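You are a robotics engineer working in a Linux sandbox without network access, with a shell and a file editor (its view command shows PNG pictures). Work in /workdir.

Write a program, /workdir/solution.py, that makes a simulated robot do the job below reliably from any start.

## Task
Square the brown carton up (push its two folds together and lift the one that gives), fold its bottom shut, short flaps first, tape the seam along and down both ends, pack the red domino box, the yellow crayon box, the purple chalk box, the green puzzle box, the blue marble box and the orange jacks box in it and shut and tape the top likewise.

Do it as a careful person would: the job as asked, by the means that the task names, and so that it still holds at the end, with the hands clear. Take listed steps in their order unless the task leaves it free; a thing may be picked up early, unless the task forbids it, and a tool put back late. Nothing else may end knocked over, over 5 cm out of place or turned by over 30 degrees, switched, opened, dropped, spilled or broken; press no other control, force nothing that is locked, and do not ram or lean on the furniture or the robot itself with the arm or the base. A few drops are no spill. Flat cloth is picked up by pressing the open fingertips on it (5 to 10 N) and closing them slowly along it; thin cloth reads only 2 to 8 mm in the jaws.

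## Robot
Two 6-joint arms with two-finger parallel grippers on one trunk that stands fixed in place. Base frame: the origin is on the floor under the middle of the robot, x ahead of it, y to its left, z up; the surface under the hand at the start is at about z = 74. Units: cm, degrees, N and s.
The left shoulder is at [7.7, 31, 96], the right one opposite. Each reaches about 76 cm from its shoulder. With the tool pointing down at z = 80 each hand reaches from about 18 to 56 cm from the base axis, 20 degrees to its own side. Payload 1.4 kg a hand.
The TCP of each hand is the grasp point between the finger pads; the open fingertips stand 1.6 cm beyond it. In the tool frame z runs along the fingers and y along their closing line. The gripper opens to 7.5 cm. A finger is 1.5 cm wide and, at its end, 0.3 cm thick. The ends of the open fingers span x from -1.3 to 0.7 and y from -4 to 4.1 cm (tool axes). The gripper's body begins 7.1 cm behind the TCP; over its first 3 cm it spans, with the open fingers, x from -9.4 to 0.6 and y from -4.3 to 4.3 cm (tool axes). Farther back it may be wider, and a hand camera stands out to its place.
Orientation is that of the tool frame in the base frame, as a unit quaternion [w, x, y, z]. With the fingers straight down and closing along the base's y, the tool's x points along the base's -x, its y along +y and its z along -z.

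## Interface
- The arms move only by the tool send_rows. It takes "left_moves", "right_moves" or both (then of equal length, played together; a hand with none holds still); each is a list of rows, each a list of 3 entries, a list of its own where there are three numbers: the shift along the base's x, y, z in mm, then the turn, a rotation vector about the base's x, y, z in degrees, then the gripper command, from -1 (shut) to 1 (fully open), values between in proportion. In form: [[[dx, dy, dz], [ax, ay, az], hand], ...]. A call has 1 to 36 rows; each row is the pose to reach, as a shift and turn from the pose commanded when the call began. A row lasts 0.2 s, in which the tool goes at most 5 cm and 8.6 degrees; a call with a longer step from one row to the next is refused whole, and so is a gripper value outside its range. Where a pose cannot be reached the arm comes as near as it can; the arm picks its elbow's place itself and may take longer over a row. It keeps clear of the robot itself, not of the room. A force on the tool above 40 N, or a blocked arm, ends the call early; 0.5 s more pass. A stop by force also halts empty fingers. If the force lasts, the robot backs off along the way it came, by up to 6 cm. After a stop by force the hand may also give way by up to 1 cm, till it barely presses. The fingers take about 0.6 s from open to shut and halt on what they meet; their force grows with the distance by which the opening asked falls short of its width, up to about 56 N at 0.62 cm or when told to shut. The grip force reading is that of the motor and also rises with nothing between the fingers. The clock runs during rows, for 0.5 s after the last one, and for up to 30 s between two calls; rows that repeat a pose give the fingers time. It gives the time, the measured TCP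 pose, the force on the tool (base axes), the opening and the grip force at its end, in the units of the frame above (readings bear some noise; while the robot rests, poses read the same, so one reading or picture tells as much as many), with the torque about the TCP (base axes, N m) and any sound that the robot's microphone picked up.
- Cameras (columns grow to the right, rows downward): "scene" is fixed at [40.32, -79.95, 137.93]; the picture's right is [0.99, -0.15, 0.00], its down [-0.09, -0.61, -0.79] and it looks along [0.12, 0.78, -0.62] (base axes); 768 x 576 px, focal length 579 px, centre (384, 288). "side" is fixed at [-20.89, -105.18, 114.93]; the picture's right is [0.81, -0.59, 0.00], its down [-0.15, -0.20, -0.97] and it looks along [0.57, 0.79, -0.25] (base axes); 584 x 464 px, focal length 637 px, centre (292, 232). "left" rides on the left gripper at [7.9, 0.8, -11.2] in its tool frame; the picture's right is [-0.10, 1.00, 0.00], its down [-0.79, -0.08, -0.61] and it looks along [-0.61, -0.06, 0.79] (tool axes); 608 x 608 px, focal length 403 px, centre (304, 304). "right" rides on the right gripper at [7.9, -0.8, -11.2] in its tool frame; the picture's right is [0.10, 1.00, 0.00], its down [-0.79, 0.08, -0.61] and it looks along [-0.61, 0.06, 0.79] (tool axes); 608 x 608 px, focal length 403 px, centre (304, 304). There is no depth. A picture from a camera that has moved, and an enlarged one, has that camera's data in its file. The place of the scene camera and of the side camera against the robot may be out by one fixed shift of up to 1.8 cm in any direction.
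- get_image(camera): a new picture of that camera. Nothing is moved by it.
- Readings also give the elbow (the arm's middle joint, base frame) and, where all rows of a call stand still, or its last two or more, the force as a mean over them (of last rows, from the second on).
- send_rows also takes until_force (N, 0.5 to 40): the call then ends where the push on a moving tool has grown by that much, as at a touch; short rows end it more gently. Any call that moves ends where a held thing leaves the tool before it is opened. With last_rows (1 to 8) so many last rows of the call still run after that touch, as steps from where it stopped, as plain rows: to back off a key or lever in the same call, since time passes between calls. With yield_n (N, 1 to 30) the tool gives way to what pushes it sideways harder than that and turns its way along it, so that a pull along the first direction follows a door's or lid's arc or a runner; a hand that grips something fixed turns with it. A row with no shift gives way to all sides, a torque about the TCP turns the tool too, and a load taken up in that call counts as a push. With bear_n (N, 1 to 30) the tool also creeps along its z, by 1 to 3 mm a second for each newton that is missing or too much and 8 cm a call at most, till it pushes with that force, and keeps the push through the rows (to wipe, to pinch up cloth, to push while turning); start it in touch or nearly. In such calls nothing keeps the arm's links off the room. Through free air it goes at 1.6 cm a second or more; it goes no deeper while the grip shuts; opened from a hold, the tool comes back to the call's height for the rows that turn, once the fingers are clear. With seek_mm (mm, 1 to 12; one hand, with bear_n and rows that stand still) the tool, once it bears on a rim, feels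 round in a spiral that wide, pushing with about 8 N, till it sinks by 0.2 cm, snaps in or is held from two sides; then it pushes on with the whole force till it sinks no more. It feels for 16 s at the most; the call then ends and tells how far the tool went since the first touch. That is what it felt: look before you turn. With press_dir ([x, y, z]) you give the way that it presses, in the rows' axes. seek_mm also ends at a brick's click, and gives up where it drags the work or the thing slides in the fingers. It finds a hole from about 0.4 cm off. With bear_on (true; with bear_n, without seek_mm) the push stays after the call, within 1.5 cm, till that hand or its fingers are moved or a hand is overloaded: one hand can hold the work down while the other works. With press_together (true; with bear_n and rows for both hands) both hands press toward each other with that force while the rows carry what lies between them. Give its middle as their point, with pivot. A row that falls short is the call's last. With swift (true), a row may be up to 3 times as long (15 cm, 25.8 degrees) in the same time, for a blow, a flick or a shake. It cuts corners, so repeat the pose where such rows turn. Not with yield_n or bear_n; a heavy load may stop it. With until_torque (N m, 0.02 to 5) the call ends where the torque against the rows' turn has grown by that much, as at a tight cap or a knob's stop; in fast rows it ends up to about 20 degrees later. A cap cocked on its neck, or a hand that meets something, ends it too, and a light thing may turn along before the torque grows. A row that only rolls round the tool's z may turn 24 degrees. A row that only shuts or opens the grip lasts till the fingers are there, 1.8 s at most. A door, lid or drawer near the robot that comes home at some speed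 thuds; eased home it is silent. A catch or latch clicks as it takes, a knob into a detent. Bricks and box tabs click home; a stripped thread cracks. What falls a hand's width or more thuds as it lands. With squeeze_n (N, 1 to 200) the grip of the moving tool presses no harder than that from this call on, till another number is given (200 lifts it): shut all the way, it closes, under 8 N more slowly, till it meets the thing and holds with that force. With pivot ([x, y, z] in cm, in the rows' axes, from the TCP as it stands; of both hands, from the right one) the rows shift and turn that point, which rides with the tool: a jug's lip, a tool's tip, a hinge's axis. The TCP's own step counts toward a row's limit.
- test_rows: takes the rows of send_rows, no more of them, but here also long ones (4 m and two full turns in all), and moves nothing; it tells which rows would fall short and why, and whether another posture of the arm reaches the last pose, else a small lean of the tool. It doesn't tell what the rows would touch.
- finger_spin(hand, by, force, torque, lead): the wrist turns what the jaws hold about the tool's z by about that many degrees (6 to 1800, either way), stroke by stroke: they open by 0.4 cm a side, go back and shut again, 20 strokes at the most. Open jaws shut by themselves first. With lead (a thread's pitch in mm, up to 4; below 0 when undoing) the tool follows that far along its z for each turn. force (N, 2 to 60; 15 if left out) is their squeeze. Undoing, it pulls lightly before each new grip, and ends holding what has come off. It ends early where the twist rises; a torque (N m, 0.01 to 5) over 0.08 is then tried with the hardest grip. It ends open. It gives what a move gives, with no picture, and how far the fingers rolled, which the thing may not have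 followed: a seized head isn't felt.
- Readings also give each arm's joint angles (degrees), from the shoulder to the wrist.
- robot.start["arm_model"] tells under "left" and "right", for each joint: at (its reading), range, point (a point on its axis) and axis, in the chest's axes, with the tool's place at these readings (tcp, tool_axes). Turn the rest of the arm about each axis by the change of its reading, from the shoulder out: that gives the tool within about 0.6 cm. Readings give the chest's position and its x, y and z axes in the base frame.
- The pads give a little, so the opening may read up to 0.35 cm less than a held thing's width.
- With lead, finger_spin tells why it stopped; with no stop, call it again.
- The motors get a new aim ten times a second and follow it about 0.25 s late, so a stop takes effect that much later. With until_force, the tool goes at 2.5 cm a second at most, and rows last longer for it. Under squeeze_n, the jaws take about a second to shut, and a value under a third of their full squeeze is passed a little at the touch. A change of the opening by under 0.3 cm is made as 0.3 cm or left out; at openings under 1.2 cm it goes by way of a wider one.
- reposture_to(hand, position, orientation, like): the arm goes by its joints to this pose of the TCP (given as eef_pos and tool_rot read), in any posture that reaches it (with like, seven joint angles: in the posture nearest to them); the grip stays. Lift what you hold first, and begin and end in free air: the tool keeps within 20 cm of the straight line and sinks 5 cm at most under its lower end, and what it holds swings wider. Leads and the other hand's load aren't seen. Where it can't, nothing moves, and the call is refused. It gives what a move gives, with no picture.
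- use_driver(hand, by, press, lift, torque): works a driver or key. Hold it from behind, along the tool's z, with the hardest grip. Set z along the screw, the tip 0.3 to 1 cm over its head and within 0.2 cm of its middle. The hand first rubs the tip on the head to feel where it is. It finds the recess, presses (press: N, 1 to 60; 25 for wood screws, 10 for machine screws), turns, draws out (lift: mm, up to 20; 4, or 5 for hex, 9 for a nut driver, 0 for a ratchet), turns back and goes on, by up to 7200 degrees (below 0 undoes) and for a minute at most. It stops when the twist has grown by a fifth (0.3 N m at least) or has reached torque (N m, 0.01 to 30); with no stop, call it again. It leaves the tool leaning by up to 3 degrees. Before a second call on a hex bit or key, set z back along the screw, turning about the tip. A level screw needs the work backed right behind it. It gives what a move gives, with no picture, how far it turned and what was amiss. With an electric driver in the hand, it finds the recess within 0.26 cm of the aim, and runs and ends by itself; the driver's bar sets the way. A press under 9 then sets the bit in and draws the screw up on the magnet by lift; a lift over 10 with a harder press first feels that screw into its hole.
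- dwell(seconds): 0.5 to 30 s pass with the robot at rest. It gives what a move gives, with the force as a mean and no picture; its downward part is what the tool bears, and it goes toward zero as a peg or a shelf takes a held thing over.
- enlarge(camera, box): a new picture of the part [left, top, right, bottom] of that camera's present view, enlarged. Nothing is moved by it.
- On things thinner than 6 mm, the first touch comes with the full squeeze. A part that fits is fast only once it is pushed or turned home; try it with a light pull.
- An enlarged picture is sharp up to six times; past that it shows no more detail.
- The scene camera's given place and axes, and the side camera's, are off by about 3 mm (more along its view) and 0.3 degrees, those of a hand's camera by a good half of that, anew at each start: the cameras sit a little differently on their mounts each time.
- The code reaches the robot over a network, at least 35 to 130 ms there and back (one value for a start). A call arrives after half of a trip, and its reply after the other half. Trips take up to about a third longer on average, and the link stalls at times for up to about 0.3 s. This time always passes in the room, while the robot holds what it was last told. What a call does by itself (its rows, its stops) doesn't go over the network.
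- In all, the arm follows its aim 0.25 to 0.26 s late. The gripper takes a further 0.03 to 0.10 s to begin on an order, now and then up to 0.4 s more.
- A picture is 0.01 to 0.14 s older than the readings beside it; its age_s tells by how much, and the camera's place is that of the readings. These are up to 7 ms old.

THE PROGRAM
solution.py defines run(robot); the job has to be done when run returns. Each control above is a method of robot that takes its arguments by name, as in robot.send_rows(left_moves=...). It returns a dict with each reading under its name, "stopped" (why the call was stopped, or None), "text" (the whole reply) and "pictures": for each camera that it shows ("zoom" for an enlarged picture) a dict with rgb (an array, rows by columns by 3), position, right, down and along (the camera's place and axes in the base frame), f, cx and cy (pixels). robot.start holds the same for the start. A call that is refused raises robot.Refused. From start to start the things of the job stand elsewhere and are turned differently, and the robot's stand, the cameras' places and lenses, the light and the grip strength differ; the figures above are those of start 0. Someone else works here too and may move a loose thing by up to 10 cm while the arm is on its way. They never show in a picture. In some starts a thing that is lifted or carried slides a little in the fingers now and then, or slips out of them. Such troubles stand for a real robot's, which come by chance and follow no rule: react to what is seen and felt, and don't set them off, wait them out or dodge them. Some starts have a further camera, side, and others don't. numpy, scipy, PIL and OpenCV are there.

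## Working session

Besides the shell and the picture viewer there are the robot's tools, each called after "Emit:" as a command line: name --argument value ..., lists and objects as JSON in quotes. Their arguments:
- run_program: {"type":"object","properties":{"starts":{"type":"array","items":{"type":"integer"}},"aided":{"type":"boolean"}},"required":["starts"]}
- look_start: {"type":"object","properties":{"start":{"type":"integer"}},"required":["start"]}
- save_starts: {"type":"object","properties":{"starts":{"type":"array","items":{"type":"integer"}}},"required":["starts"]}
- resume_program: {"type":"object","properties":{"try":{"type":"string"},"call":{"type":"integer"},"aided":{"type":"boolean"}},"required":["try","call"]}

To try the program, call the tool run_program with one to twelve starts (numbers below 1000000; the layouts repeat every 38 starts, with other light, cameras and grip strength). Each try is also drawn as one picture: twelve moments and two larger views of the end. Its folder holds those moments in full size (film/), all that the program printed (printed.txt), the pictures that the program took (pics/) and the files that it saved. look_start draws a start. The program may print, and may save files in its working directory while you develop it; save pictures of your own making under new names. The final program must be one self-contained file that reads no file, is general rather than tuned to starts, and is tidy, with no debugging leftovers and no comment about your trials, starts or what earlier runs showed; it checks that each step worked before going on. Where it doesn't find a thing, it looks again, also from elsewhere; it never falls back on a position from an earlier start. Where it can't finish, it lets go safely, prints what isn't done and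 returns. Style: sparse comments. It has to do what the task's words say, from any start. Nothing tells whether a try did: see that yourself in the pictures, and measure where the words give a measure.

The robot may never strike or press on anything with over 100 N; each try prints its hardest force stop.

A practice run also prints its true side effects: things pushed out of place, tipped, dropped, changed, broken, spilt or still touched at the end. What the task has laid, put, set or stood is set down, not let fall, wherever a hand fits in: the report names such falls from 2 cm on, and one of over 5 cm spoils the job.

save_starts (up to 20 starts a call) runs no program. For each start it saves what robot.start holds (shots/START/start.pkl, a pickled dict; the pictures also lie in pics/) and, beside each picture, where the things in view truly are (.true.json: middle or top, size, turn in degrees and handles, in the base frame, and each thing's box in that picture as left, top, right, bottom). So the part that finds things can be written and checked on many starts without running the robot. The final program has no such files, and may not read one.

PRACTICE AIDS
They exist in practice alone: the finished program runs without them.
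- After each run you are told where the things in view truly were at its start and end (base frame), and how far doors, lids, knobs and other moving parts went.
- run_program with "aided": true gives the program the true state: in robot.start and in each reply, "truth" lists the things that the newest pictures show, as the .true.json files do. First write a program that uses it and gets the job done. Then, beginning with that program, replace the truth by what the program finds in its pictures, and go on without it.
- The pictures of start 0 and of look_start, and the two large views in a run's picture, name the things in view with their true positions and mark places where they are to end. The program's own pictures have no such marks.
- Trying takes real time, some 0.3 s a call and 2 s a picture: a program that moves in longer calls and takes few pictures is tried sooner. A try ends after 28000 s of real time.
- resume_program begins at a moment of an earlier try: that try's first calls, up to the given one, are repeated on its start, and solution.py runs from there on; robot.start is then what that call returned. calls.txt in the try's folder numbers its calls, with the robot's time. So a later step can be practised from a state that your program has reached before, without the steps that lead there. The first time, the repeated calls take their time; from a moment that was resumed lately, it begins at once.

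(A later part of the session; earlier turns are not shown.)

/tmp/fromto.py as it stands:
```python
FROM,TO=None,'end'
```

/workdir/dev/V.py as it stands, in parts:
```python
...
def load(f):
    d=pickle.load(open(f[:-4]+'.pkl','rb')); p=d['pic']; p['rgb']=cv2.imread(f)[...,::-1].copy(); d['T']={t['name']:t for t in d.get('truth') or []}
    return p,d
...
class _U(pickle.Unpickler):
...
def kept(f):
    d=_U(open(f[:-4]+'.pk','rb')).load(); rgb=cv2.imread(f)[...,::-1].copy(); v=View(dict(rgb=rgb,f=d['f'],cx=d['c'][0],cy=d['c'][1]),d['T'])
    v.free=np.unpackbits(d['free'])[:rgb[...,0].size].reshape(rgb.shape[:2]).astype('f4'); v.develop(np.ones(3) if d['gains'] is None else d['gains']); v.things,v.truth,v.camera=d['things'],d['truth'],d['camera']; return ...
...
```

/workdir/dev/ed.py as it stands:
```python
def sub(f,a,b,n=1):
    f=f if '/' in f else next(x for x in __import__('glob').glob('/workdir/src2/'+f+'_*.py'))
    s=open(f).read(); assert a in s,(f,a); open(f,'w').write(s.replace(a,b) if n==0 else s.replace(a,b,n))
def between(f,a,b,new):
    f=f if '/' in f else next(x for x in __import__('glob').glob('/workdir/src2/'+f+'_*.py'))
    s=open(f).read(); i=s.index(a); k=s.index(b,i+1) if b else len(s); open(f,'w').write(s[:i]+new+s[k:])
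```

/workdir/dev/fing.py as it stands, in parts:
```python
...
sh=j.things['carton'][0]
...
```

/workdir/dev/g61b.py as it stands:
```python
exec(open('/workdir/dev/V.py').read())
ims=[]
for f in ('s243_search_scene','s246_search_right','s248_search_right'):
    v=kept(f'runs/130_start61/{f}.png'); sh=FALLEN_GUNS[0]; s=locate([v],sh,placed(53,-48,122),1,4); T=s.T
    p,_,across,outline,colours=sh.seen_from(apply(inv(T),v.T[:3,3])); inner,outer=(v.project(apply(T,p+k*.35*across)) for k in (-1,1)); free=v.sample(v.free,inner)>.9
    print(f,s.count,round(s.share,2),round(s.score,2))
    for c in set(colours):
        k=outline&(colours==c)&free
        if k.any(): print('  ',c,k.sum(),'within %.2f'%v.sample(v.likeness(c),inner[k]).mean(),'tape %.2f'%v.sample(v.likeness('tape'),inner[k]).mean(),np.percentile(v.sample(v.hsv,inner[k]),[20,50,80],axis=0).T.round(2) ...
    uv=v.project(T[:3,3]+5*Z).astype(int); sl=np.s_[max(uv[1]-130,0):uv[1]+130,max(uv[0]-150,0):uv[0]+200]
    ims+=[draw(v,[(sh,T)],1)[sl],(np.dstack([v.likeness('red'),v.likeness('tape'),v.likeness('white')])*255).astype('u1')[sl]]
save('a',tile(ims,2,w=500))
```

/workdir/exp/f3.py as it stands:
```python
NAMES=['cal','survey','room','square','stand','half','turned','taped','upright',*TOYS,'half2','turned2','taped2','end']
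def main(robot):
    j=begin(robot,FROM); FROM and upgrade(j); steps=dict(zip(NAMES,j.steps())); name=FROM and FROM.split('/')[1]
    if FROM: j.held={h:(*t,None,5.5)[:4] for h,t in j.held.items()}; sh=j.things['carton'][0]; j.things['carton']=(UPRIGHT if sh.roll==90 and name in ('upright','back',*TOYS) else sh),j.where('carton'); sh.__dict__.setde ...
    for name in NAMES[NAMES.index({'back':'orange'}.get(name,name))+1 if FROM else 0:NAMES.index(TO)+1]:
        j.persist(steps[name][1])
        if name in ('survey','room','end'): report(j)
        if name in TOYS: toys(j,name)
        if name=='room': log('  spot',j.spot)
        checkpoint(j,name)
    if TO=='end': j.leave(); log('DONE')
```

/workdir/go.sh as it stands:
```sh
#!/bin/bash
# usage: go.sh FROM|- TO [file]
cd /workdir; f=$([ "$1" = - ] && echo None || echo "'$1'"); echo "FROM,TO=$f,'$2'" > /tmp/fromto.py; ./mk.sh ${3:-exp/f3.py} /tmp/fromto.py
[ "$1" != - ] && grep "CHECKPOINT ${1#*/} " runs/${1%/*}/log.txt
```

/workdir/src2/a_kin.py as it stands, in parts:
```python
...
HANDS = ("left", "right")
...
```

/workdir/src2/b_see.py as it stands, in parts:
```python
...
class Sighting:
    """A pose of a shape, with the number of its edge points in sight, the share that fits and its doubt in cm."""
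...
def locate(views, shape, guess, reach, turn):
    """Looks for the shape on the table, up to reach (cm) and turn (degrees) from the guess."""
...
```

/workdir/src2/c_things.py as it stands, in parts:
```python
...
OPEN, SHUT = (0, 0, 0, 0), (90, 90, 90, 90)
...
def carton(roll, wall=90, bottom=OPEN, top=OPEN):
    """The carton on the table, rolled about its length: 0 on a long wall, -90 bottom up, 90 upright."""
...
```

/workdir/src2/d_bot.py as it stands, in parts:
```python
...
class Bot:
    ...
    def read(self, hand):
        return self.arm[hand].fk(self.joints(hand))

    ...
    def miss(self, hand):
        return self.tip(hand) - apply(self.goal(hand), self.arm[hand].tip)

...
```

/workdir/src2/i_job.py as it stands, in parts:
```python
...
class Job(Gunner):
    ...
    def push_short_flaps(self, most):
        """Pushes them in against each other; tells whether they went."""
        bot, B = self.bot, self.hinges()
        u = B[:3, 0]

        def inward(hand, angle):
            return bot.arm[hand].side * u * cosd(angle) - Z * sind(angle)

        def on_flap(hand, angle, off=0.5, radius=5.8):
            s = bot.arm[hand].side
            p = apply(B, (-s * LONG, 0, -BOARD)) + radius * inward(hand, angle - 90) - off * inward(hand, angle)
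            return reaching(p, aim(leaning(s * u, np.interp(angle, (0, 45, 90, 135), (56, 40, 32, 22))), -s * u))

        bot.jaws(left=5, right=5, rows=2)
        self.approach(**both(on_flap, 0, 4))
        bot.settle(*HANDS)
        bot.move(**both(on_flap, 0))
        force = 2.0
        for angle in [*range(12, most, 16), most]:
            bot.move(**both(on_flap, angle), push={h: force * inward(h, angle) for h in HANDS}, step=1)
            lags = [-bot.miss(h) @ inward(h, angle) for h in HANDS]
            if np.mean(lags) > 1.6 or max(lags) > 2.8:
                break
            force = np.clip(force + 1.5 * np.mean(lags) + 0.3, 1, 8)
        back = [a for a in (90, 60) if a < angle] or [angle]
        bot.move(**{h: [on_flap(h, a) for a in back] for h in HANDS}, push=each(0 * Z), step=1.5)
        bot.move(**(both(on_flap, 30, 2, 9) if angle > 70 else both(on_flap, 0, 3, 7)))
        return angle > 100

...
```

```bash
cd /workdir; cat > dev/lop.py <<'E'
exec(open('/workdir/dev/V.py').read())
def flaps(T): return {''.join(w[0] for w in k.split()[2:]): t['now'] for k, t in T.items() if k.startswith('brown carton') and 'now' in t}
def shape(roll,a,b): return carton(-90,90,(0,a,0,b),OPEN) if roll<0 else carton(90,90,SHUT,(0,a,0,b))
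for d in sorted(glob.glob('runs/126_*')+glob.glob('runs/130_*')+glob.glob('runs/120_*')):
    fs=sorted(glob.glob(d+'/s*.pk')); done=set()
    for i,f in enumerate(fs):
        if 'see_carton_scene' not in f: continue
        k=_U(open(f,'rb')).load(); sh,T=k['things']['carton']
        if sh.roll%180==0 or sh.roll in done: continue
        e='bf' if sh.roll<0 else 'tf'; fl=flaps(k['truth'])
        s=[fl.get(x+e) for x in 'lr']; L=[fl.get(x+e,0) for x in 'fb']
        if max(L)>30 or not any(v and v>40 for v in s): continue
        done.add(sh.roll)
        vs=[kept(f[:-3]+'.png')]
        for g in fs[i+1:i+3]:
            if 'see_carton' in g and 'scene' not in g: vs.append(kept(g[:-3]+'.png'))
            else: break
        base=locate(vs,shape(sh.roll,65,65),T,3,20)
        out=[]
        for a,b in ((65,65),(65,0),(0,65)):
            q=Sighting(vs,shape(sh.roll,a,b),base.T); out.append(f'{q.evidence:4.0f} {q.merit:.2f}')
        print(f[5:-25],sh.roll,len(vs),s,np.round(L),' | '.join(out),flush=True)
E
time python3 dev/lop.py
```

```text
120_start40 -90 1 [63.0, 64.0] [ 0. -0.]  187 1.39 |  177 1.41 |  173 1.26
120_start40 90 1 [63.5, 57.7] [-1. -1.]  132 1.19 |  125 1.25 |  104 0.98
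120_start44 -90 3 [62.7, 65.1] [-2. -1.]  220 0.99 |  213 1.05 |  173 0.91
120_start44 90 1 [65.2, 64.5] [-1.  2.]  107 1.52 |  107 1.52 |   46 0.86
120_start45 -90 1 [64.0, 63.3] [ 0. -1.]  192 1.41 |  186 1.40 |  192 1.41
120_start45 90 3 [41.0, 66.3] [0. 2.]  247 1.00 |  225 1.06 |  282 1.20
120_start46 -90 1 [61.7, 64.5] [0. 1.]  167 1.34 |  170 1.42 |  145 1.17
120_start46 90 1 [63.8, 62.9] [-1. -1.]  110 1.17 |  108 1.20 |   95 0.98
120_start47 -90 1 [64.2, 63.8] [0. 1.]  214 1.43 |  210 1.42 |  197 1.33
120_start47 90 3 [56.5, 65.8] [-1. -1.]  223 0.92 |  185 0.91 |  205 0.92
120_start48 -90 3 [60.4, 63.9] [0. 2.]  295 1.01 |  315 1.11 |  261 1.01
120_start48 90 1 [64.5, 57.4] [-1. -1.]  167 1.30 |  163 1.24 |  153 1.22
120_start49 -90 1 [67.1, 63.7] [0. 1.]  184 1.29 |  167 1.28 |  170 1.18
120_start49 90 3 [64.9, 58.2] [-1. -1.]  146 0.67 |  154 0.77 |   89 0.58
126_start51 -90 3 [65.1, 64.1] [0. 1.]  240 0.97 |  213 1.08 |  220 0.96
126_start51 90 3 [63.8, 56.0] [-1. -1.]  154 0.73 |  166 0.86 |  132 0.73
126_start52 -90 3 [66.7, 61.8] [0. 0.]  326 1.03 |  287 1.04 |  243 0.90
126_start52 90 3 [61.2, 64.0] [-1. -1.]  302 1.02 |  238 0.93 |  237 0.94
126_start53 -90 1 [62.5, 63.5] [ 1. -0.]  200 1.43 |  188 1.45 |  174 1.25
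126_start53 90 1 [64.3, 57.6] [-1. -1.]  139 1.29 |  132 1.35 |  115 1.11
126_start54 -90 1 [64.8, 61.5] [0. 1.]  194 1.33 |  193 1.29 |  175 1.25
126_start55 -90 3 [64.1, 64.7] [ 0. -0.]  276 1.07 |  243 1.08 |  238 1.05
126_start55 90 3 [64.5, 58.2] [-1. -1.]  131 0.75 |  139 0.84 |  100 0.71
126_start56 -90 1 [64.0, 64.6] [1. 1.]  118 1.20 |  118 1.20 |  107 1.13
126_start56 90 3 [65.6, 58.0] [-1. -1.]  189 0.91 |  200 1.05 |  144 0.86
126_start57 -90 1 [65.5, 62.9] [0. 1.]  223 1.37 |  212 1.31 |  215 1.33
126_start57 90 1 [64.9, 57.8] [-1. -1.]  169 1.34 |  159 1.27 |  150 1.23
126_start88 -90 1 [64.9, 62.7] [ 0. -0.]  143 1.40 |  142 1.40 |  102 1.18
126_start88 90 1 [64.6, 57.7] [-1. -1.]  126 1.53 |  123 1.52 |   70 1.03
130_start58 -90 1 [64.2, 63.8] [-0. -1.]  158 1.21 |  152 1.21 |  145 1.12
130_start58 90 1 [63.9, 66.4] [-1. -1.]  160 1.38 |  152 1.37 |  144 1.25
130_start59 -90 1 [64.3, 63.0] [-1. -1.]  143 1.36 |  143 1.36 |  123 1.20
130_start59 90 1 [62.9, 65.1] [-1. -1.]  105 1.27 |  105 1.27 |   80 1.02
130_start60 -90 1 [64.3, 63.1] [0. 1.]  193 1.39 |  185 1.38 |  181 1.31
130_start60 90 1 [64.6, 57.7] [-1. -1.]  124 1.35 |  117 1.35 |  113 1.23
130_start61 -90 3 [62.5, 65.0] [0. 1.]  267 1.00 |  285 1.15 |  206 0.91
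130_start61 90 1 [64.9, 57.5] [-1. -1.]  100 1.16 |  102 1.18 |   79 0.94
130_start62 -90 3 [62.7, 63.7] [0. 1.]  260 1.09 |  239 1.13 |  205 1.05
130_start62 90 3 [64.6, 58.1] [-1. -2.]  156 0.84 |  158 0.93 |  105 0.77
130_start63 -90 1 [62.4, 63.2] [0. 0.]  219 1.31 |  205 1.25 |  217 1.29
130_start63 90 1 [64.6, 57.7] [0. 0.]  185 1.44 |  179 1.43 |  172 1.34
130_start64 -90 3 [71.1, 0.3] [-6. -1.]  216 0.69 |  181 0.68 |  219 0.77
130_start65 -90 1 [61.4, 62.9] [0. 2.]  194 1.43 |  190 1.47 |  176 1.31
130_start65 90 1 [65.1, 56.3] [ 0. -1.]  136 1.32 |  133 1.36 |  116 1.10
real	0m13.793s
user	0m12.792s
sys	0m0.433s
```

```bash
cd /workdir; python3 - <<'E'
exec(open('/workdir/dev/ed.py').read())
sub('i',"if np.mean(lags) > 1.6 or max(lags) > 2.8:","if np.mean(lags) > 1.6 or max(np.linalg.norm(bot.miss(h)) for h in HANDS) > 2.8:")
E
awk 'length>120{print FILENAME": "FNR}' src2/*.py; python3 dev/g61b.py 2>&1 | tail -12; ./go.sh 130_start64/stand half
```

```text
s243_search_scene 229 0.64 0.55
   red 68 within 0.99 tape 0.00 [[3.88, 4.37, 356.52], [0.56, 0.64, 0.65], [0.44, 0.52, 0.54]]
   brown 100 within 1.00 tape 0.64 [[32.16, 33.26, 38.16], [0.49, 0.59, 0.65], [0.31, 0.41, 0.5]]
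   grey 64 within 0.83 tape 0.04 [[34.99, 195.33, 197.26], [0.16, 0.24, 0.26], [0.41, 0.6, 0.62]]
s246_search_right 171 0.82 0.61
   red 65 within 0.94 tape 0.00 [[2.97, 4.42, 352.46], [0.43, 0.54, 0.59], [0.44, 0.51, 0.56]]
   brown 83 within 0.94 tape 0.28 [[32.17, 33.23, 38.8], [0.32, 0.37, 0.58], [0.35, 0.43, 0.47]]
   grey 25 within 0.68 tape 0.04 [[27.52, 193.18, 198.26], [0.19, 0.27, 0.57], [0.33, 0.55, 0.57]]
s248_search_right 128 0.91 0.54
   red 57 within 0.68 tape 0.00 [[2.1, 4.39, 351.36], [0.38, 0.41, 0.52], [0.39, 0.49, 0.54]]
   brown 66 within 0.88 tape 0.22 [[32.82, 36.82, 39.99], [0.29, 0.38, 0.57], [0.31, 0.37, 0.46]]
   grey 7 within 0.00 tape 0.00 [[32.44, 32.69, 33.35], [0.42, 0.44, 0.45], [0.52, 0.52, 0.52]]
built
CHECKPOINT stand call 290 t 480.9 real 465
```

```bash
cd /workdir; cat src2/g_hand.py
```

```text
# ---------------------------------------------------------------- handling

POSTURES = np.array([aim(leaning(rot(Z, way) @ X, lean), rot(Z, spin) @ X) for lean in (0, 15, 30, 45, 60)
                     for way in range(0, 360 if lean else 1, 30) for spin in range(5, 365, 30)])
TOY_SQUEEZE, TOY_WEIGHT, GUN_WEIGHT = 18, 1.2, 4.5


def both(function, *args, **options):
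    return {h: function(h, *args, **options) for h in HANDS}


def each(value):
    return {h: value for h in HANDS}


def backed(T, by=1.0):
    """The pose from which a grip is approached."""
    return shifted(T, by * (4.5 * Z - 3.5 * T[:3, 2]))


def toy_grip(size, flip, lean, along, depth):
    """The tool's pose in a toy's frame; the fingers lean away from the camera's side, and reach depth below its top."""
    R = rot(Z, flip) @ aim(leaning(X, lean), -X)
    corner = vec(0.7 if lean > 0 else -1.3, 0, 1.6)
    p = reaching((along, 0, 0), R, vec(-0.3, 0, 1.2))[:3, 3] * (1, 1, 0)
    return pose(p + Z * (max(size[2] - depth, 0.4) - (R @ corner)[2]), R)


class Handler(Lookout):
    """Takes things, puts them down and slides the carton."""

    def clearance(self, pts, but=()):
        """How far the points keep from the things."""
        near = [(s, T) for name, (s, T) in self.things.items()
                if name not in but and np.linalg.norm(pts - T[:3, 3], axis=1).min() < (12 if name in TOYS else 40)]
        return min([s.clearance(apply(inv(T), pts)).min() for s, T in near], default=9.0)

    def in_the_way(self, shape, T):
        """Whether a thing at this pose lies where the carton needs room."""
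        return any(zone.outside(apply(T, shape.rows[:, 0])).min() < 0 for zone in self.zones)

    def ease(self, hand, T, opening, but=()):
        """How well the hand can come to this grip: at least 0 if it can, and 1 with room to spare."""
        arm, stations = self.bot.arm[hand], [T, backed(T, 0.4), backed(T)]
        reach = arm.margin(T, stations[2]) - 2
        if reach < 0:
            return reach - 9
        pts = np.vstack([apply(U, outline(opening)) for U in stations[:2]])
        body = pts[np.tile(outline(opening)[:, 2] < -3, 2)]
        ease = min(1.0, reach / 8, self.clearance(pts, but) - 0.25, body[:, 2].min() - TABLE - 1.5)
        return ease if pts[:, 0].min() > TRUNK_FRONT + 5 else min(ease, arm.from_trunk(arm.ik(T)[0]) - 0.7)

    def take(self, hand, name, plan, squeeze, width, weight):
        """Grips a thing and lifts it a little. plan() gives the grip in its frame, the opening, and the grip's skew."""
        bot, arm = self.bot, self.bot.arm[hand]
        for _ in range(4):
            grip, opening, skew = plan()
            shape, T = self.things[name]
            bot.jaws(**{hand: opening}, rows=2)
            bot.make_way(hand, T @ skew @ grip)
            bot.travel(hand, backed(T @ skew @ grip))
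            bot.settle(hand, tries=1)
            views = [bot.view(hand)]
            seen = locate(views, shape, T, 1.5, 10)
            # far out, the hand's height is not known well
            seen = max(seen, Sighting(views, shape, seen.T, move=floated, doubt=(3, 3, 30, 0.4)),
                       key=lambda s: s.share + 0.08 * (s is seen))
            if not seen.sure:
                self.find(name)
                continue
            self.things[name] = shape, placed(*seen.T[:2, 3], yaw_of(seen.T))
            if gap(self.where(name), T)[0] > 1.2 or gap(seen.T, T)[1] > 8:
                continue
            goal = seen.T @ skew @ grip
            bot.move(**{hand: backed(goal, 0.5)})
            bot.settle(hand, within=0.15)
            bot.move(**{hand: goal}, step=1.0)
            bot.settle(hand, within=0.3, tries=2 * int(bot.miss(hand)[2] < 1.5))
            if np.linalg.norm(bot.miss(hand)) < 0.9:
                bot.jaws(**{hand: 0}, squeeze=squeeze, rows=7)
                if abs(bot.width(hand) - width + 0.1) < 0.5:
                    slid_by = inv(skew) @ inv(seen.T) @ bot.read(hand)
                    arm.carry(shape, shifted(grip, (slid_by[:3, 3] - grip[:3, 3]) * (1, 0, 1)), weight)
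                    self.held[hand] = name, *self.things.pop(name), opening
                    bot.move(**{hand: shifted(goal, 3.5 * Z)}, step=1.2)
                    return
                bot.jaws(**{hand: opening})
            bot.move(**{hand: backed(goal)})
            self.find(name)
        raise Missed(f"the {name} cannot be gripped")

    def release(self, hand, T, opening):
        """Lowers what the hand holds till it rests at T, and opens."""
        bot, arm = self.bot, self.bot.arm[hand]
        goal = T @ arm.grip
        bot.move(**{hand: shifted(goal, 1.5 * Z)}, step=1.5)
        bot.settle(hand, tries=2 * int(bot.miss(hand)[2] < 1.0))
        bot.move(**{hand: goal}, step=0.5)
        arm.weight = 0.0
        bot.press(**{hand: -1.0 * Z}, rows=3)
        bot.press(**{hand: 0 * Z}, rows=1)
        bot.jaws(**{hand: opening}, rows=4)
        name, shape, _, _ = self.held.pop(hand)
        self.things[name] = shape, T
        arm.carry()
        arm.trim = np.zeros(6)

    def as_planned(self, name, grip, opening, skew=np.eye(4)):
        """A plan for taking a thing that holds as long as the thing stays as it is now."""
        shape, T = self.things[name]

        def plan():
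            if self.things[name][0] is not shape or (np.array(gap(self.where(name), T)) > (2.5, 10)).any():
                raise Moved(f"the {name} has moved")
            return grip, opening, skew

        return plan

    def put(self, hand, T, opening, away=None):
        bot, arm = self.bot, self.bot.arm[hand]
        goal = T @ arm.grip
        bot.make_way(hand, goal)
        bot.travel(hand, shifted(goal, 4.5 * Z), step=2.5)
        self.release(hand, T, opening)
        bot.move(**{hand: backed(goal) if away is None else shifted(goal, away)}, step=1.5)

    def find(self, name):
        if name == "gun":
            self.search(name, [GUN, *FALLEN_GUNS], HANDS[::-1])
            return
        before = self.where(name)
        self.search(name, toy_sides(name), HANDS if before[1, 3] > 0 else HANDS[::-1])
        shape, T = self.things[name]
        self.things[name] = shape, slid(T, (0, 0, 180 * (T[:3, 0] @ before[:3, 0] < 0)))

    def find_fallen(self, name):
        self.find(name)

    def let_go(self):
        """Eases off, sets down what the hands hold, and looks for what has slipped out of them."""
        bot, fallen = self.bot, []
        for hand, arm in bot.arm.items():
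            if hand in self.held:
                bot.jaws(**{hand: 0})
                if bot.width(hand) < 1.0:
                    name, shape, _, _ = self.held.pop(hand)
                    T = bot.read(hand) @ inv(arm.grip)
                    self.things[name] = shape, placed(T[0, 3], T[1, 3], yaw_of(T))
                    fallen.append(name)
            if hand not in self.held:
                arm.carry()
                bot.jaws(**{hand: max(bot.width(hand), 3.0 * (bot.width(hand) > 0.1))})
            arm.goal, arm.trim = bot.read(hand), np.zeros(6)
            with suppress(Failure):
                bot.press(**{hand: 0 * Z})
        for hand in HANDS:
            bot.back_off(hand)
        for name in fallen:
            self.find_fallen(name)
        for hand, (_, _, T, opening) in list(self.held.items()):
            self.put(hand, T, opening)

    def toy_grips(self, hand, name):
        """Ways to grip the toy, the best first: their merit, the grip, the opening and the skew."""
        (shape, T), found = self.things[name], []
        size, arm = shape.size, self.bot.arm[hand]
        for twist, tilt in ((0, 0), (12, 0), (-12, 0), (0, 9), (0, -9), (12, 9), (-12, 9), (12, -9), (-12, -9)):
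            skew = pose(Z * 3 * sind(abs(tilt)), rot(Z, twist) @ rot(X, tilt))
            for flip, lean, along, depth in product((0, 180), (-15, 0, 15, 30, 42, 52), (0, -1, 1), (2.6, 1.6)):
                grip = toy_grip(size, flip, lean, along * (size[0] / 2 - 2.2), depth)
                if arm.margin(T @ skew @ grip) < 2:
                    continue
                for spare in (2.2, 1.3)[:1 + (twist == 0)]:
                    opening = min(7.5, size[1] + spare + abs(twist) / 20)
                    ease = self.ease(hand, T @ skew @ grip, opening, [name])
                    cost = abs(twist) / 30 + abs(tilt) / 20 + abs(lean) / 150 + abs(along) / 5 - 0.15 * (depth + spare)
                    if ease > -0.4:
                        found.append((min(ease, 0.7) * (1 if ease > 0 else 5) - cost, grip, opening, skew))
            if len(found) > 30 and max(f[0] for f in found) > 1:
                break
        return sorted(found, key=lambda f: -f[0])

    def poking(self, hand, points, but):
        """The hand's poses, all turned alike, with a shut fingertip on each of the points; or None."""
        arm = self.bot.arm[hand]
        away = unit((np.mean(points, 0) - arm.base) * (1, 1, 0))
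        for least, lean, spin in product((5, 0.5), (20, 32, 42, 50, 56, 62), (0, 80, -80)):
            R = aim(leaning(away, lean), rot(Z, spin) @ -away)
            poses = [reaching(p, R, vec(0.7 * cosd(spin), 0, 1.6)) for p in points]
            body = np.vstack([apply(T, outline(0.0)[outline(0.0)[:, 2] < -3]) for T in poses])
            if arm.margin(*poses, shifted(poses[0], 2.5 * Z)) > least:
                trunk = min(arm.from_trunk(arm.ik(T)[0]) for T in poses)
                if body[:, 2].min() > TABLE + 2 and self.clearance(body, but) > 0.8 and trunk > 1:
                    return poses
        return None

    def drag(self, paths, force):
        """Presses the fingertips down on something, and draws it along by their friction."""
        bot = self.bot
        bot.move(**{h: shifted(path[0], 1.3 * Z) for h, path in paths.items()})
        bot.settle(*paths, tries=1)
        bot.move(**{h: path[0] for h, path in paths.items()}, push={h: -force * Z for h in paths}, rows=4)
        bot.move(**{h: path[1:] + path[-1:] for h, path in paths.items()}, step=0.9)
        lags = {h: -bot.miss(h) * (1, 1, 0) for h in paths}
        bot.move(**{h: shifted(path[-1], lags[h]) for h, path in paths.items()}, rows=3)
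        bot.move(**{h: path[-1] for h, path in paths.items()}, rows=2)
        bot.move(**{h: shifted(path[-1], 4.5 * Z) for h, path in paths.items()}, push={h: 0 * Z for h in paths}, rows=5)

    def draw_near(self, name):
        """Drags a thing closer that lies beyond a grip, or a toy over onto its face if it stands on a narrow side."""
        bot, (shape, T) = self.bot, self.things[name]
        hand = min(HANDS, key=lambda h: np.linalg.norm(bot.arm[h].base - T[:3, 3]))
        home = unit((bot.arm[hand].base - T[:3, 3]) * (1, 1, 0))
        ways = [far * rot(Z, a) @ home for far in (9, 6) for a in (0, 25, -25, 50, -50)]
        if name in TOYS and shape.size != TOYS[name]:
            ways = [side * (shape.size[2] + 1) * T[:3, 1] for side in (1, -1)]
        way = max(ways, key=lambda d: min(2.0, *(self.clearance(self.corners(name) + t * d, [name]) for t in (0.5, 1))))
        top = T[:3, 3] + shape.corners[:, 2].max() * Z + (0.5 if name in TOYS else -2.2) * home
        path = self.poking(hand, [top, top + way], [name])
        expect(path, f"the {name} is out of reach")
        bot.shut(hand)
        bot.make_way(hand, *path)
        bot.travel(hand, shifted(path[0], 4 * Z + 3 * home))
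        self.drag({hand: path}, 4 if name in TOYS else 9)
        self.things[name] = shape, shifted(T, way)
        self.find(name)

    def free_places(self, name, xs, ys, yaws, zones=(), shape=None):
        """Poses on the table for a thing, each with its distance from the others and from the zones."""
        rim, places = (shape or self.things[name][0]).rows[::2, 0], []
        for x, y, yaw in product(xs, ys, yaws):
            T = placed(x, y, yaw)
            pts = apply(T, rim)
            if self.table.inset(pts) > 1.0 and all(zone.outside(pts).min() > 0.7 for zone in zones):
                places.append((self.clearance(pts, [name]), T))
        return places

    def move_toy(self, name, places):
        """Brings a toy to the first of these places that a hand can serve."""
        for _ in range(4):
            options = sorted(((g[0] + 0.2 * (h == "left"), h, *g[1:]) for h in HANDS for g in self.toy_grips(h, name)),
                             key=lambda o: -o[0])[:40]
            choice = next(((o, T) for least in (0.7, 0) for first in (options[:8], options[8:]) for T in places()
                           for o in first if self.ease(o[1], T @ o[2], o[3], [name]) >= least), None)
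            if choice is None:
                self.draw_near(name)
                continue
            (_, hand, grip, opening, skew), target = choice
            plan = self.as_planned(name, grip, opening, skew)
            try:
                self.take(hand, name, plan, TOY_SQUEEZE, self.things[name][0].size[1], TOY_WEIGHT)
                return self.put(hand, target, opening)
            except Missed:
                self.draw_near(name)
        raise Failure(f"the {name} box cannot be moved")

    def approach(self, **poses):
        """Brings the hands near the carton, and makes sure that it is still where it was."""
        self.bot.make_way(*next(iter(poses.items())))
        for hand, T in poses.items():
            self.bot.travel(hand, T)
        shape, T = self.things["carton"]
        views = [self.bot.view("scene", T[:3, 3] + shape.middle * Z, 28)] + [self.bot.view(h) for h in poses]
        near, far = locate(views, shape, T, 1, 4), locate(views, shape, T, 10, 12)
        if far.fair and far.merit > near.merit - 0.05:
            if gap(T, far.T)[0] > 1.6 or gap(T, far.T)[1] > 5:
                self.things["carton"] = shape, far.T
                raise Moved("the carton has moved")

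    def lay_out(self, place):
        """Drags the flat carton to a place, with its length across the robot."""
        for _ in range(8):
            T = self.where("carton")
            turn = wrap(-90 - yaw_of(T))
            if np.linalg.norm(T[:2, 3] - place) < 2 and abs(turn) < 5:
                return
            frames = [blend(T, placed(*place, yaw_of(T) + np.clip(turn, -65, 65)), t) for t in np.linspace(0, 1, 7)]
            for bearing, ahead in ((125, 0), (100, 0), (145, 0), (100, 5), (90, 8)):
                way, off = frames[3][:3, :3].T @ rot(Z, bearing) @ X, ahead * T[0, :3] + 0.9 * Z
                paths = {h: self.poking(h, [apply(F, r * way + off) for F in frames], ["carton"])
                         for h, r in (("left", 10), ("right", -8.5))}
                if all(paths.values()):
                    break
            expect(all(paths.values()), "the hands cannot reach the carton")
            self.bot.shut(*HANDS)
            self.approach(**{h: shifted(path[0], 4.5 * Z) for h, path in paths.items()})
            self.drag(paths, 3.5)
            self.things["carton"] = FLAT, frames[-1]
            self.see_carton(reach=3, turn=12, free=HANDS)
        raise Failure("the carton does not slide")

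    def fingering(self, hand, frames, normal, half, height):
        """The hand's poses, one for each frame of the carton, with a fingertip on the middle of this face."""
        arm, top = self.bot.arm[hand], self.things["carton"][0].corners[:, 2].max()
        pts = outline(0.0) - FINGERTIP
        far = np.linalg.norm(pts, axis=1)
        middle = blend(frames[0], frames[-1], 0.5)
        choices = []
        for follow in (1.0, 0.5, 0.0)[:1 + 2 * (gap(frames[0], frames[-1])[1] > 10)]:
            poses, scores, slick = [], [], 0
            for T in frames:
                R = rot(Z, (1 - follow) * wrap(yaw_of(middle) - yaw_of(T))) @ POSTURES
                p = pts @ R.transpose(0, 2, 1)
                z = p[..., 2] + height
                out = -np.where((far < 2.5) & (z < top), p @ normal, 9).min(1)
                room = np.minimum(np.maximum(p @ normal + out[:, None], z - top), z)
                scores.append((room / np.minimum(far, 9).clip(1))[:, far > 2.5].min(1))
                poses.append((R, np.outer(half + out, normal) + height * Z))
                # the finger's edge on the camera's side has next to no friction
                slick += (-R[:, :, 0] @ normal - 0.4).clip(0) / len(frames)
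            for i, score in enumerate(np.min(scores, 0)):
                if score > 0.08:
                    path = [T @ reaching(p[i], R[i]) for T, (R, p) in zip(frames, poses)]
                    choices.append((50 * min(score, 0.4) - 70 * slick[i], path))
        best = (-np.inf, None)
        for score, path in sorted(choices, key=lambda c: -c[0]):
            if score + 15 < best[0]:
                break
            above = shifted(path[0], 5 * Z + 2.5 * frames[0][:3, :3] @ normal)
            after = shifted(path[-1], 2.5 * frames[-1][:3, :3] @ normal)
            merit = score + min(15, arm.margin(path[0], path[-1])) - 3 * abs(path[0][2, 2] + 0.8)
            if merit > best[0] and arm.margin(above, *path) > 2:
                qs = [arm.ik(T)[0] for T in (above, *path, after)]
                room = min(self.clearance(apply(T, outline(0.0)), ["carton"]) for T in path)
                if np.abs(np.diff(qs, axis=0)).max() < 60 and min(map(arm.from_trunk, qs)) > 1:
                    best = max(best, (merit + 10 * min(0, room - 1), path), key=lambda b: b[0])
        return best[1]

    def clamp(self, normal, goal):
        """One stroke: presses the fingertips on two opposite faces and takes the carton to the goal."""
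        bot, (shape, T) = self.bot, self.things["carton"]
        half = (vec(LONG, WIDE, 0) + BOARD) @ np.abs(normal)
        count = 1 + int(np.ceil(max(gap(T, goal)[1] / 23, gap(T, goal)[0] / 12, 1)))
        frames = [blend(T, goal, t) for t in np.linspace(0, 1, count)]
        normals = {"left": normal, "right": -normal}
        paths = {h: self.fingering(h, frames, n, half, shape.middle - 0.7) for h, n in normals.items()}
        if not all(paths.values()):
            return False

        def outward(hand, i):
            return frames[i][:3, :3] @ normals[hand]

        def hands(i, out, up=0.0):
            return {h: shifted(paths[h][i], out * outward(h, i) + up * Z) for h in HANDS}

        def squeeze(i):
            push = {h: -force * outward(h, i) for h in HANDS}
            share = min(bot.arm[h].strength(paths[h][i], 1.3 * push[h]) for h in HANDS)
            return {h: share * push[h] for h in HANDS}

        force = 5 if shape.limp else (3.5 + 0.3 * half) * (1.3 if shape.roll == 90 else 1)
        bot.shut(*HANDS)
        self.approach(**hands(0, 2.5, 5))
        bot.move(**hands(0, 1.5), step=1.5)
        bot.settle(*HANDS)
        bot.move(**hands(0, 0), push=squeeze(0), rows=6)
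        out, i = np.mean([bot.miss(h) @ outward(h, 0) for h in HANDS]), 0
        stations = [(k, 1.0) for k in range(1, count - 1)] + [(count - 1, t) for t in (0.5, 0.8, 1.0)]
        for i, t in stations if abs(out) < 1.3 else []:
            lag = {h: -bot.miss(h) * (1, 1, 0) * (i == count - 1 and t > 0.5) for h in HANDS}
            goals = {h: blend(hands(i - 1, out, 0.8)[h], U, t) for h, U in hands(i, out, 0.8).items()}
            self.things["carton"] = shape, blend(frames[i - 1], frames[i], t)
            bot.move(**{h: shifted(U, lag[h]) for h, U in goals.items()}, step=1.0, turn=4,
                     push={h: (1 - t) * squeeze(i - 1)[h] + t * squeeze(i)[h] for h in HANDS})
        bot.move(**hands(i, out + 0.5), push=each(0 * Z), rows=5)
        bot.move(**{h: [hands(i, 2.5)[h], hands(i, 2.5, 5)[h]] for h in HANDS}, step=1.5)
        self.see_carton(reach=3, turn=12, free=HANDS)
        return True

    def slide(self, place, half_turn=False, within=(1.5, 4.0)):
        """Slides the carton to a place, with its length across the robot."""
        shape, T = self.things["carton"]
        turn = (120 - yaw_of(T)) % 360 - 30 if half_turn else wrap(-90 - yaw_of(T), 180)
        for count in range(10):
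            T = self.where("carton")
            slack = 1 + 0.4 * np.clip(count - 3 * half_turn, 0, 3)
            if np.linalg.norm(T[:2, 3] - place) < slack * within[0] and abs(turn) < slack * within[1]:
                self.things["carton"] = shape, T if T[1, 0] < 0 else slid(T, (0, 0, 180))
                return
            strokes = []
            for normal, most in product((X, -X, Y, -Y)[:4 if shape.roll % 180 else 2], (46, 32, 18)):
                bearing = wrap(yaw_of(T) + atand(normal[1], normal[0]) - 90)
                step = np.clip(bearing + turn, -most, most) - bearing
                if abs(bearing) < 62 and (abs(turn - step) < max(abs(turn) - 8, 0.1) or abs(turn) < within[1]):
                    strokes.append((abs(turn - step) + abs(bearing) / 10, normal, step))
            strokes.sort(key=lambda s: s[0])
            goals = [(n, placed(*(T[:2, 3] + t * (place - T[:2, 3])), yaw_of(T) + step))
                     for t in (1, 0.5) for _, n, step in strokes]
            expect(any(self.clamp(*g) for g in goals), "the hands cannot reach round the carton")
            turn -= wrap(yaw_of(self.where("carton")) - yaw_of(T))
        raise Failure("the carton does not slide")
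```

Emit:
resume_program --try "130_start64" --call 290 --aided true

```text
start 64: the program ran to its end; ended at 1334 s after 573 calls; force stops 1, the hardest at 43 N; side effects: post carton back bottom is still touched; post carton front bottom is still touched; post gun is still touched; post gun does not stay where it was left; picture: runs/131_start64/film.png
truly, at the start (base frame, cm): brown carton middle [53.1, -24.1, 74.2], turned -83.0 degrees; red domino box middle [46.7, 6.0, 75.7], turned -175.0 degrees; brown carton inside top [49.1, -24.6, 81.8], turned -83.0 degrees; yellow crayon box middle [56.4, 2.9, 75.1], turned 87.0 degrees; purple chalk box middle [45.9, -0.8, 75.3], turned -178.0 degrees; green puzzle box middle [64.4, 22.9, 75.8], turned -128.0 degrees; blue marble box middle [53.9, 13.5, 75.8], turned -14.0 degrees; orange jacks box middle [65.0, -4.5, 75.5], turned 50.0 degrees; brown carton left bottom flap middle [44.7, -21.7, 74.8], turned to 0.0 degrees (shut 90.0, open 0.0); brown carton front bottom flap middle [44.8, -25.2, 74.2], turned to 0.0 degrees (shut 90.0, open 0.0); brown carton left wall middle [52.6, -20.6, 74.8], turned to 2.0 degrees (shut 90.0, open 0.0); brown carton back bottom flap middle [46.7, -40.1, 75.1], turned to 0.0 degrees (shut 90.0, open 0.0); brown carton left top flap middle [60.6, -19.6, 74.8], turned to 0.0 degrees (shut 90.0, open 0.0); pink gift tray middle [60.0, 57.8, 76.5], turned -90.0 degrees; brown carton right bottom flap middle [47.5, -43.5, 74.4], turned to -0.0 degrees (shut 90.0, open 0.0); brown carton front top flap middle [61.4, -23.0, 74.2], turned to 0.0 degrees (shut 90.0, open 0.0)
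truly, at the end (base frame, cm): brown carton middle [42.3, -12.8, 86.1], turned -91.0 degrees; red domino box middle [43.9, 13.0, 75.7], turned -179.0 degrees; brown carton inside top [50.0, -12.9, 90.1], turned -91.0 degrees; yellow crayon box middle [42.3, 20.0, 75.1], turned 92.0 degrees; purple chalk box middle [45.5, 28.7, 75.3], turned 161.0 degrees; green puzzle box middle [64.4, 22.9, 75.8], turned -128.0 degrees; blue marble box middle [53.3, 14.4, 75.8], turned -29.0 degrees; orange jacks box middle [63.6, 10.9, 75.5], turned -7.0 degrees; brown carton left bottom flap middle [50.2, -5.6, 90.3], turned to 90.0 degrees (shut 90.0, open 0.0); brown carton left wall middle [50.3, -1.7, 86.1], turned to 90.0 degrees (shut 90.0, open 0.0); red tape gun middle [47.5, -32.3, 102.0], turned 124.0 degrees; brown carton back bottom flap middle [53.8, -13.0, 90.7], turned to 90.3 degrees (shut 90.0, open 0.0); brown carton front bottom flap middle [46.1, -12.8, 90.7], turned to 90.3 degrees (shut 90.0, open 0.0); brown carton back wall middle [57.7, -13.1, 86.1], turned to 90.0 degrees (shut 90.0, open 0.0); brown carton left top flap middle [50.3, -1.8, 78.1], turned to 0.6 degrees (shut 90.0, open 0.0); brown carton right bottom flap middle [49.7, -24.2, 94.1], turned to -0.7 degrees (shut 90.0, open 0.0)
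truly, parts that move: brown carton left bottom flap turns from 90 (shut) to 0 (open) degrees: 0 at the start, -1.1 to 108.3 on the way, 90 at the end; brown carton front bottom flap turns from 90 (shut) to 0 (open) degrees: 0 at the start, -12.2 to 90.3 on the way, 90.3 at the end; brown carton left wall turns from 90 (shut) to 0 (open) degrees: 2 at the start, 2 to 135 on the way, 90 at the end; brown carton back bottom flap turns from 90 (shut) to 0 (open) degrees: 0 at the start, -2.6 to 90.3 on the way, 90.3 at the end; brown carton left top flap turns from 90 (shut) to 0 (open) degrees: 0 at the start, 0 to 1.4 on the way, 0.6 at the end; brown carton right bottom flap turns from 90 (shut) to 0 (open) degrees: -0 at the start, -16.2 to 18.6 on the way, -0.7 at the end; brown carton front top flap turns from 90 (shut) to 0 (open) degrees: 0 at the start, -1.3 to 7.7 on the way, 7.7 at the end; brown carton back wall turns from 90 (shut) to 0 (open) degrees: 178 at the start, 51.1 to 178 on the way, 90 at the end
```

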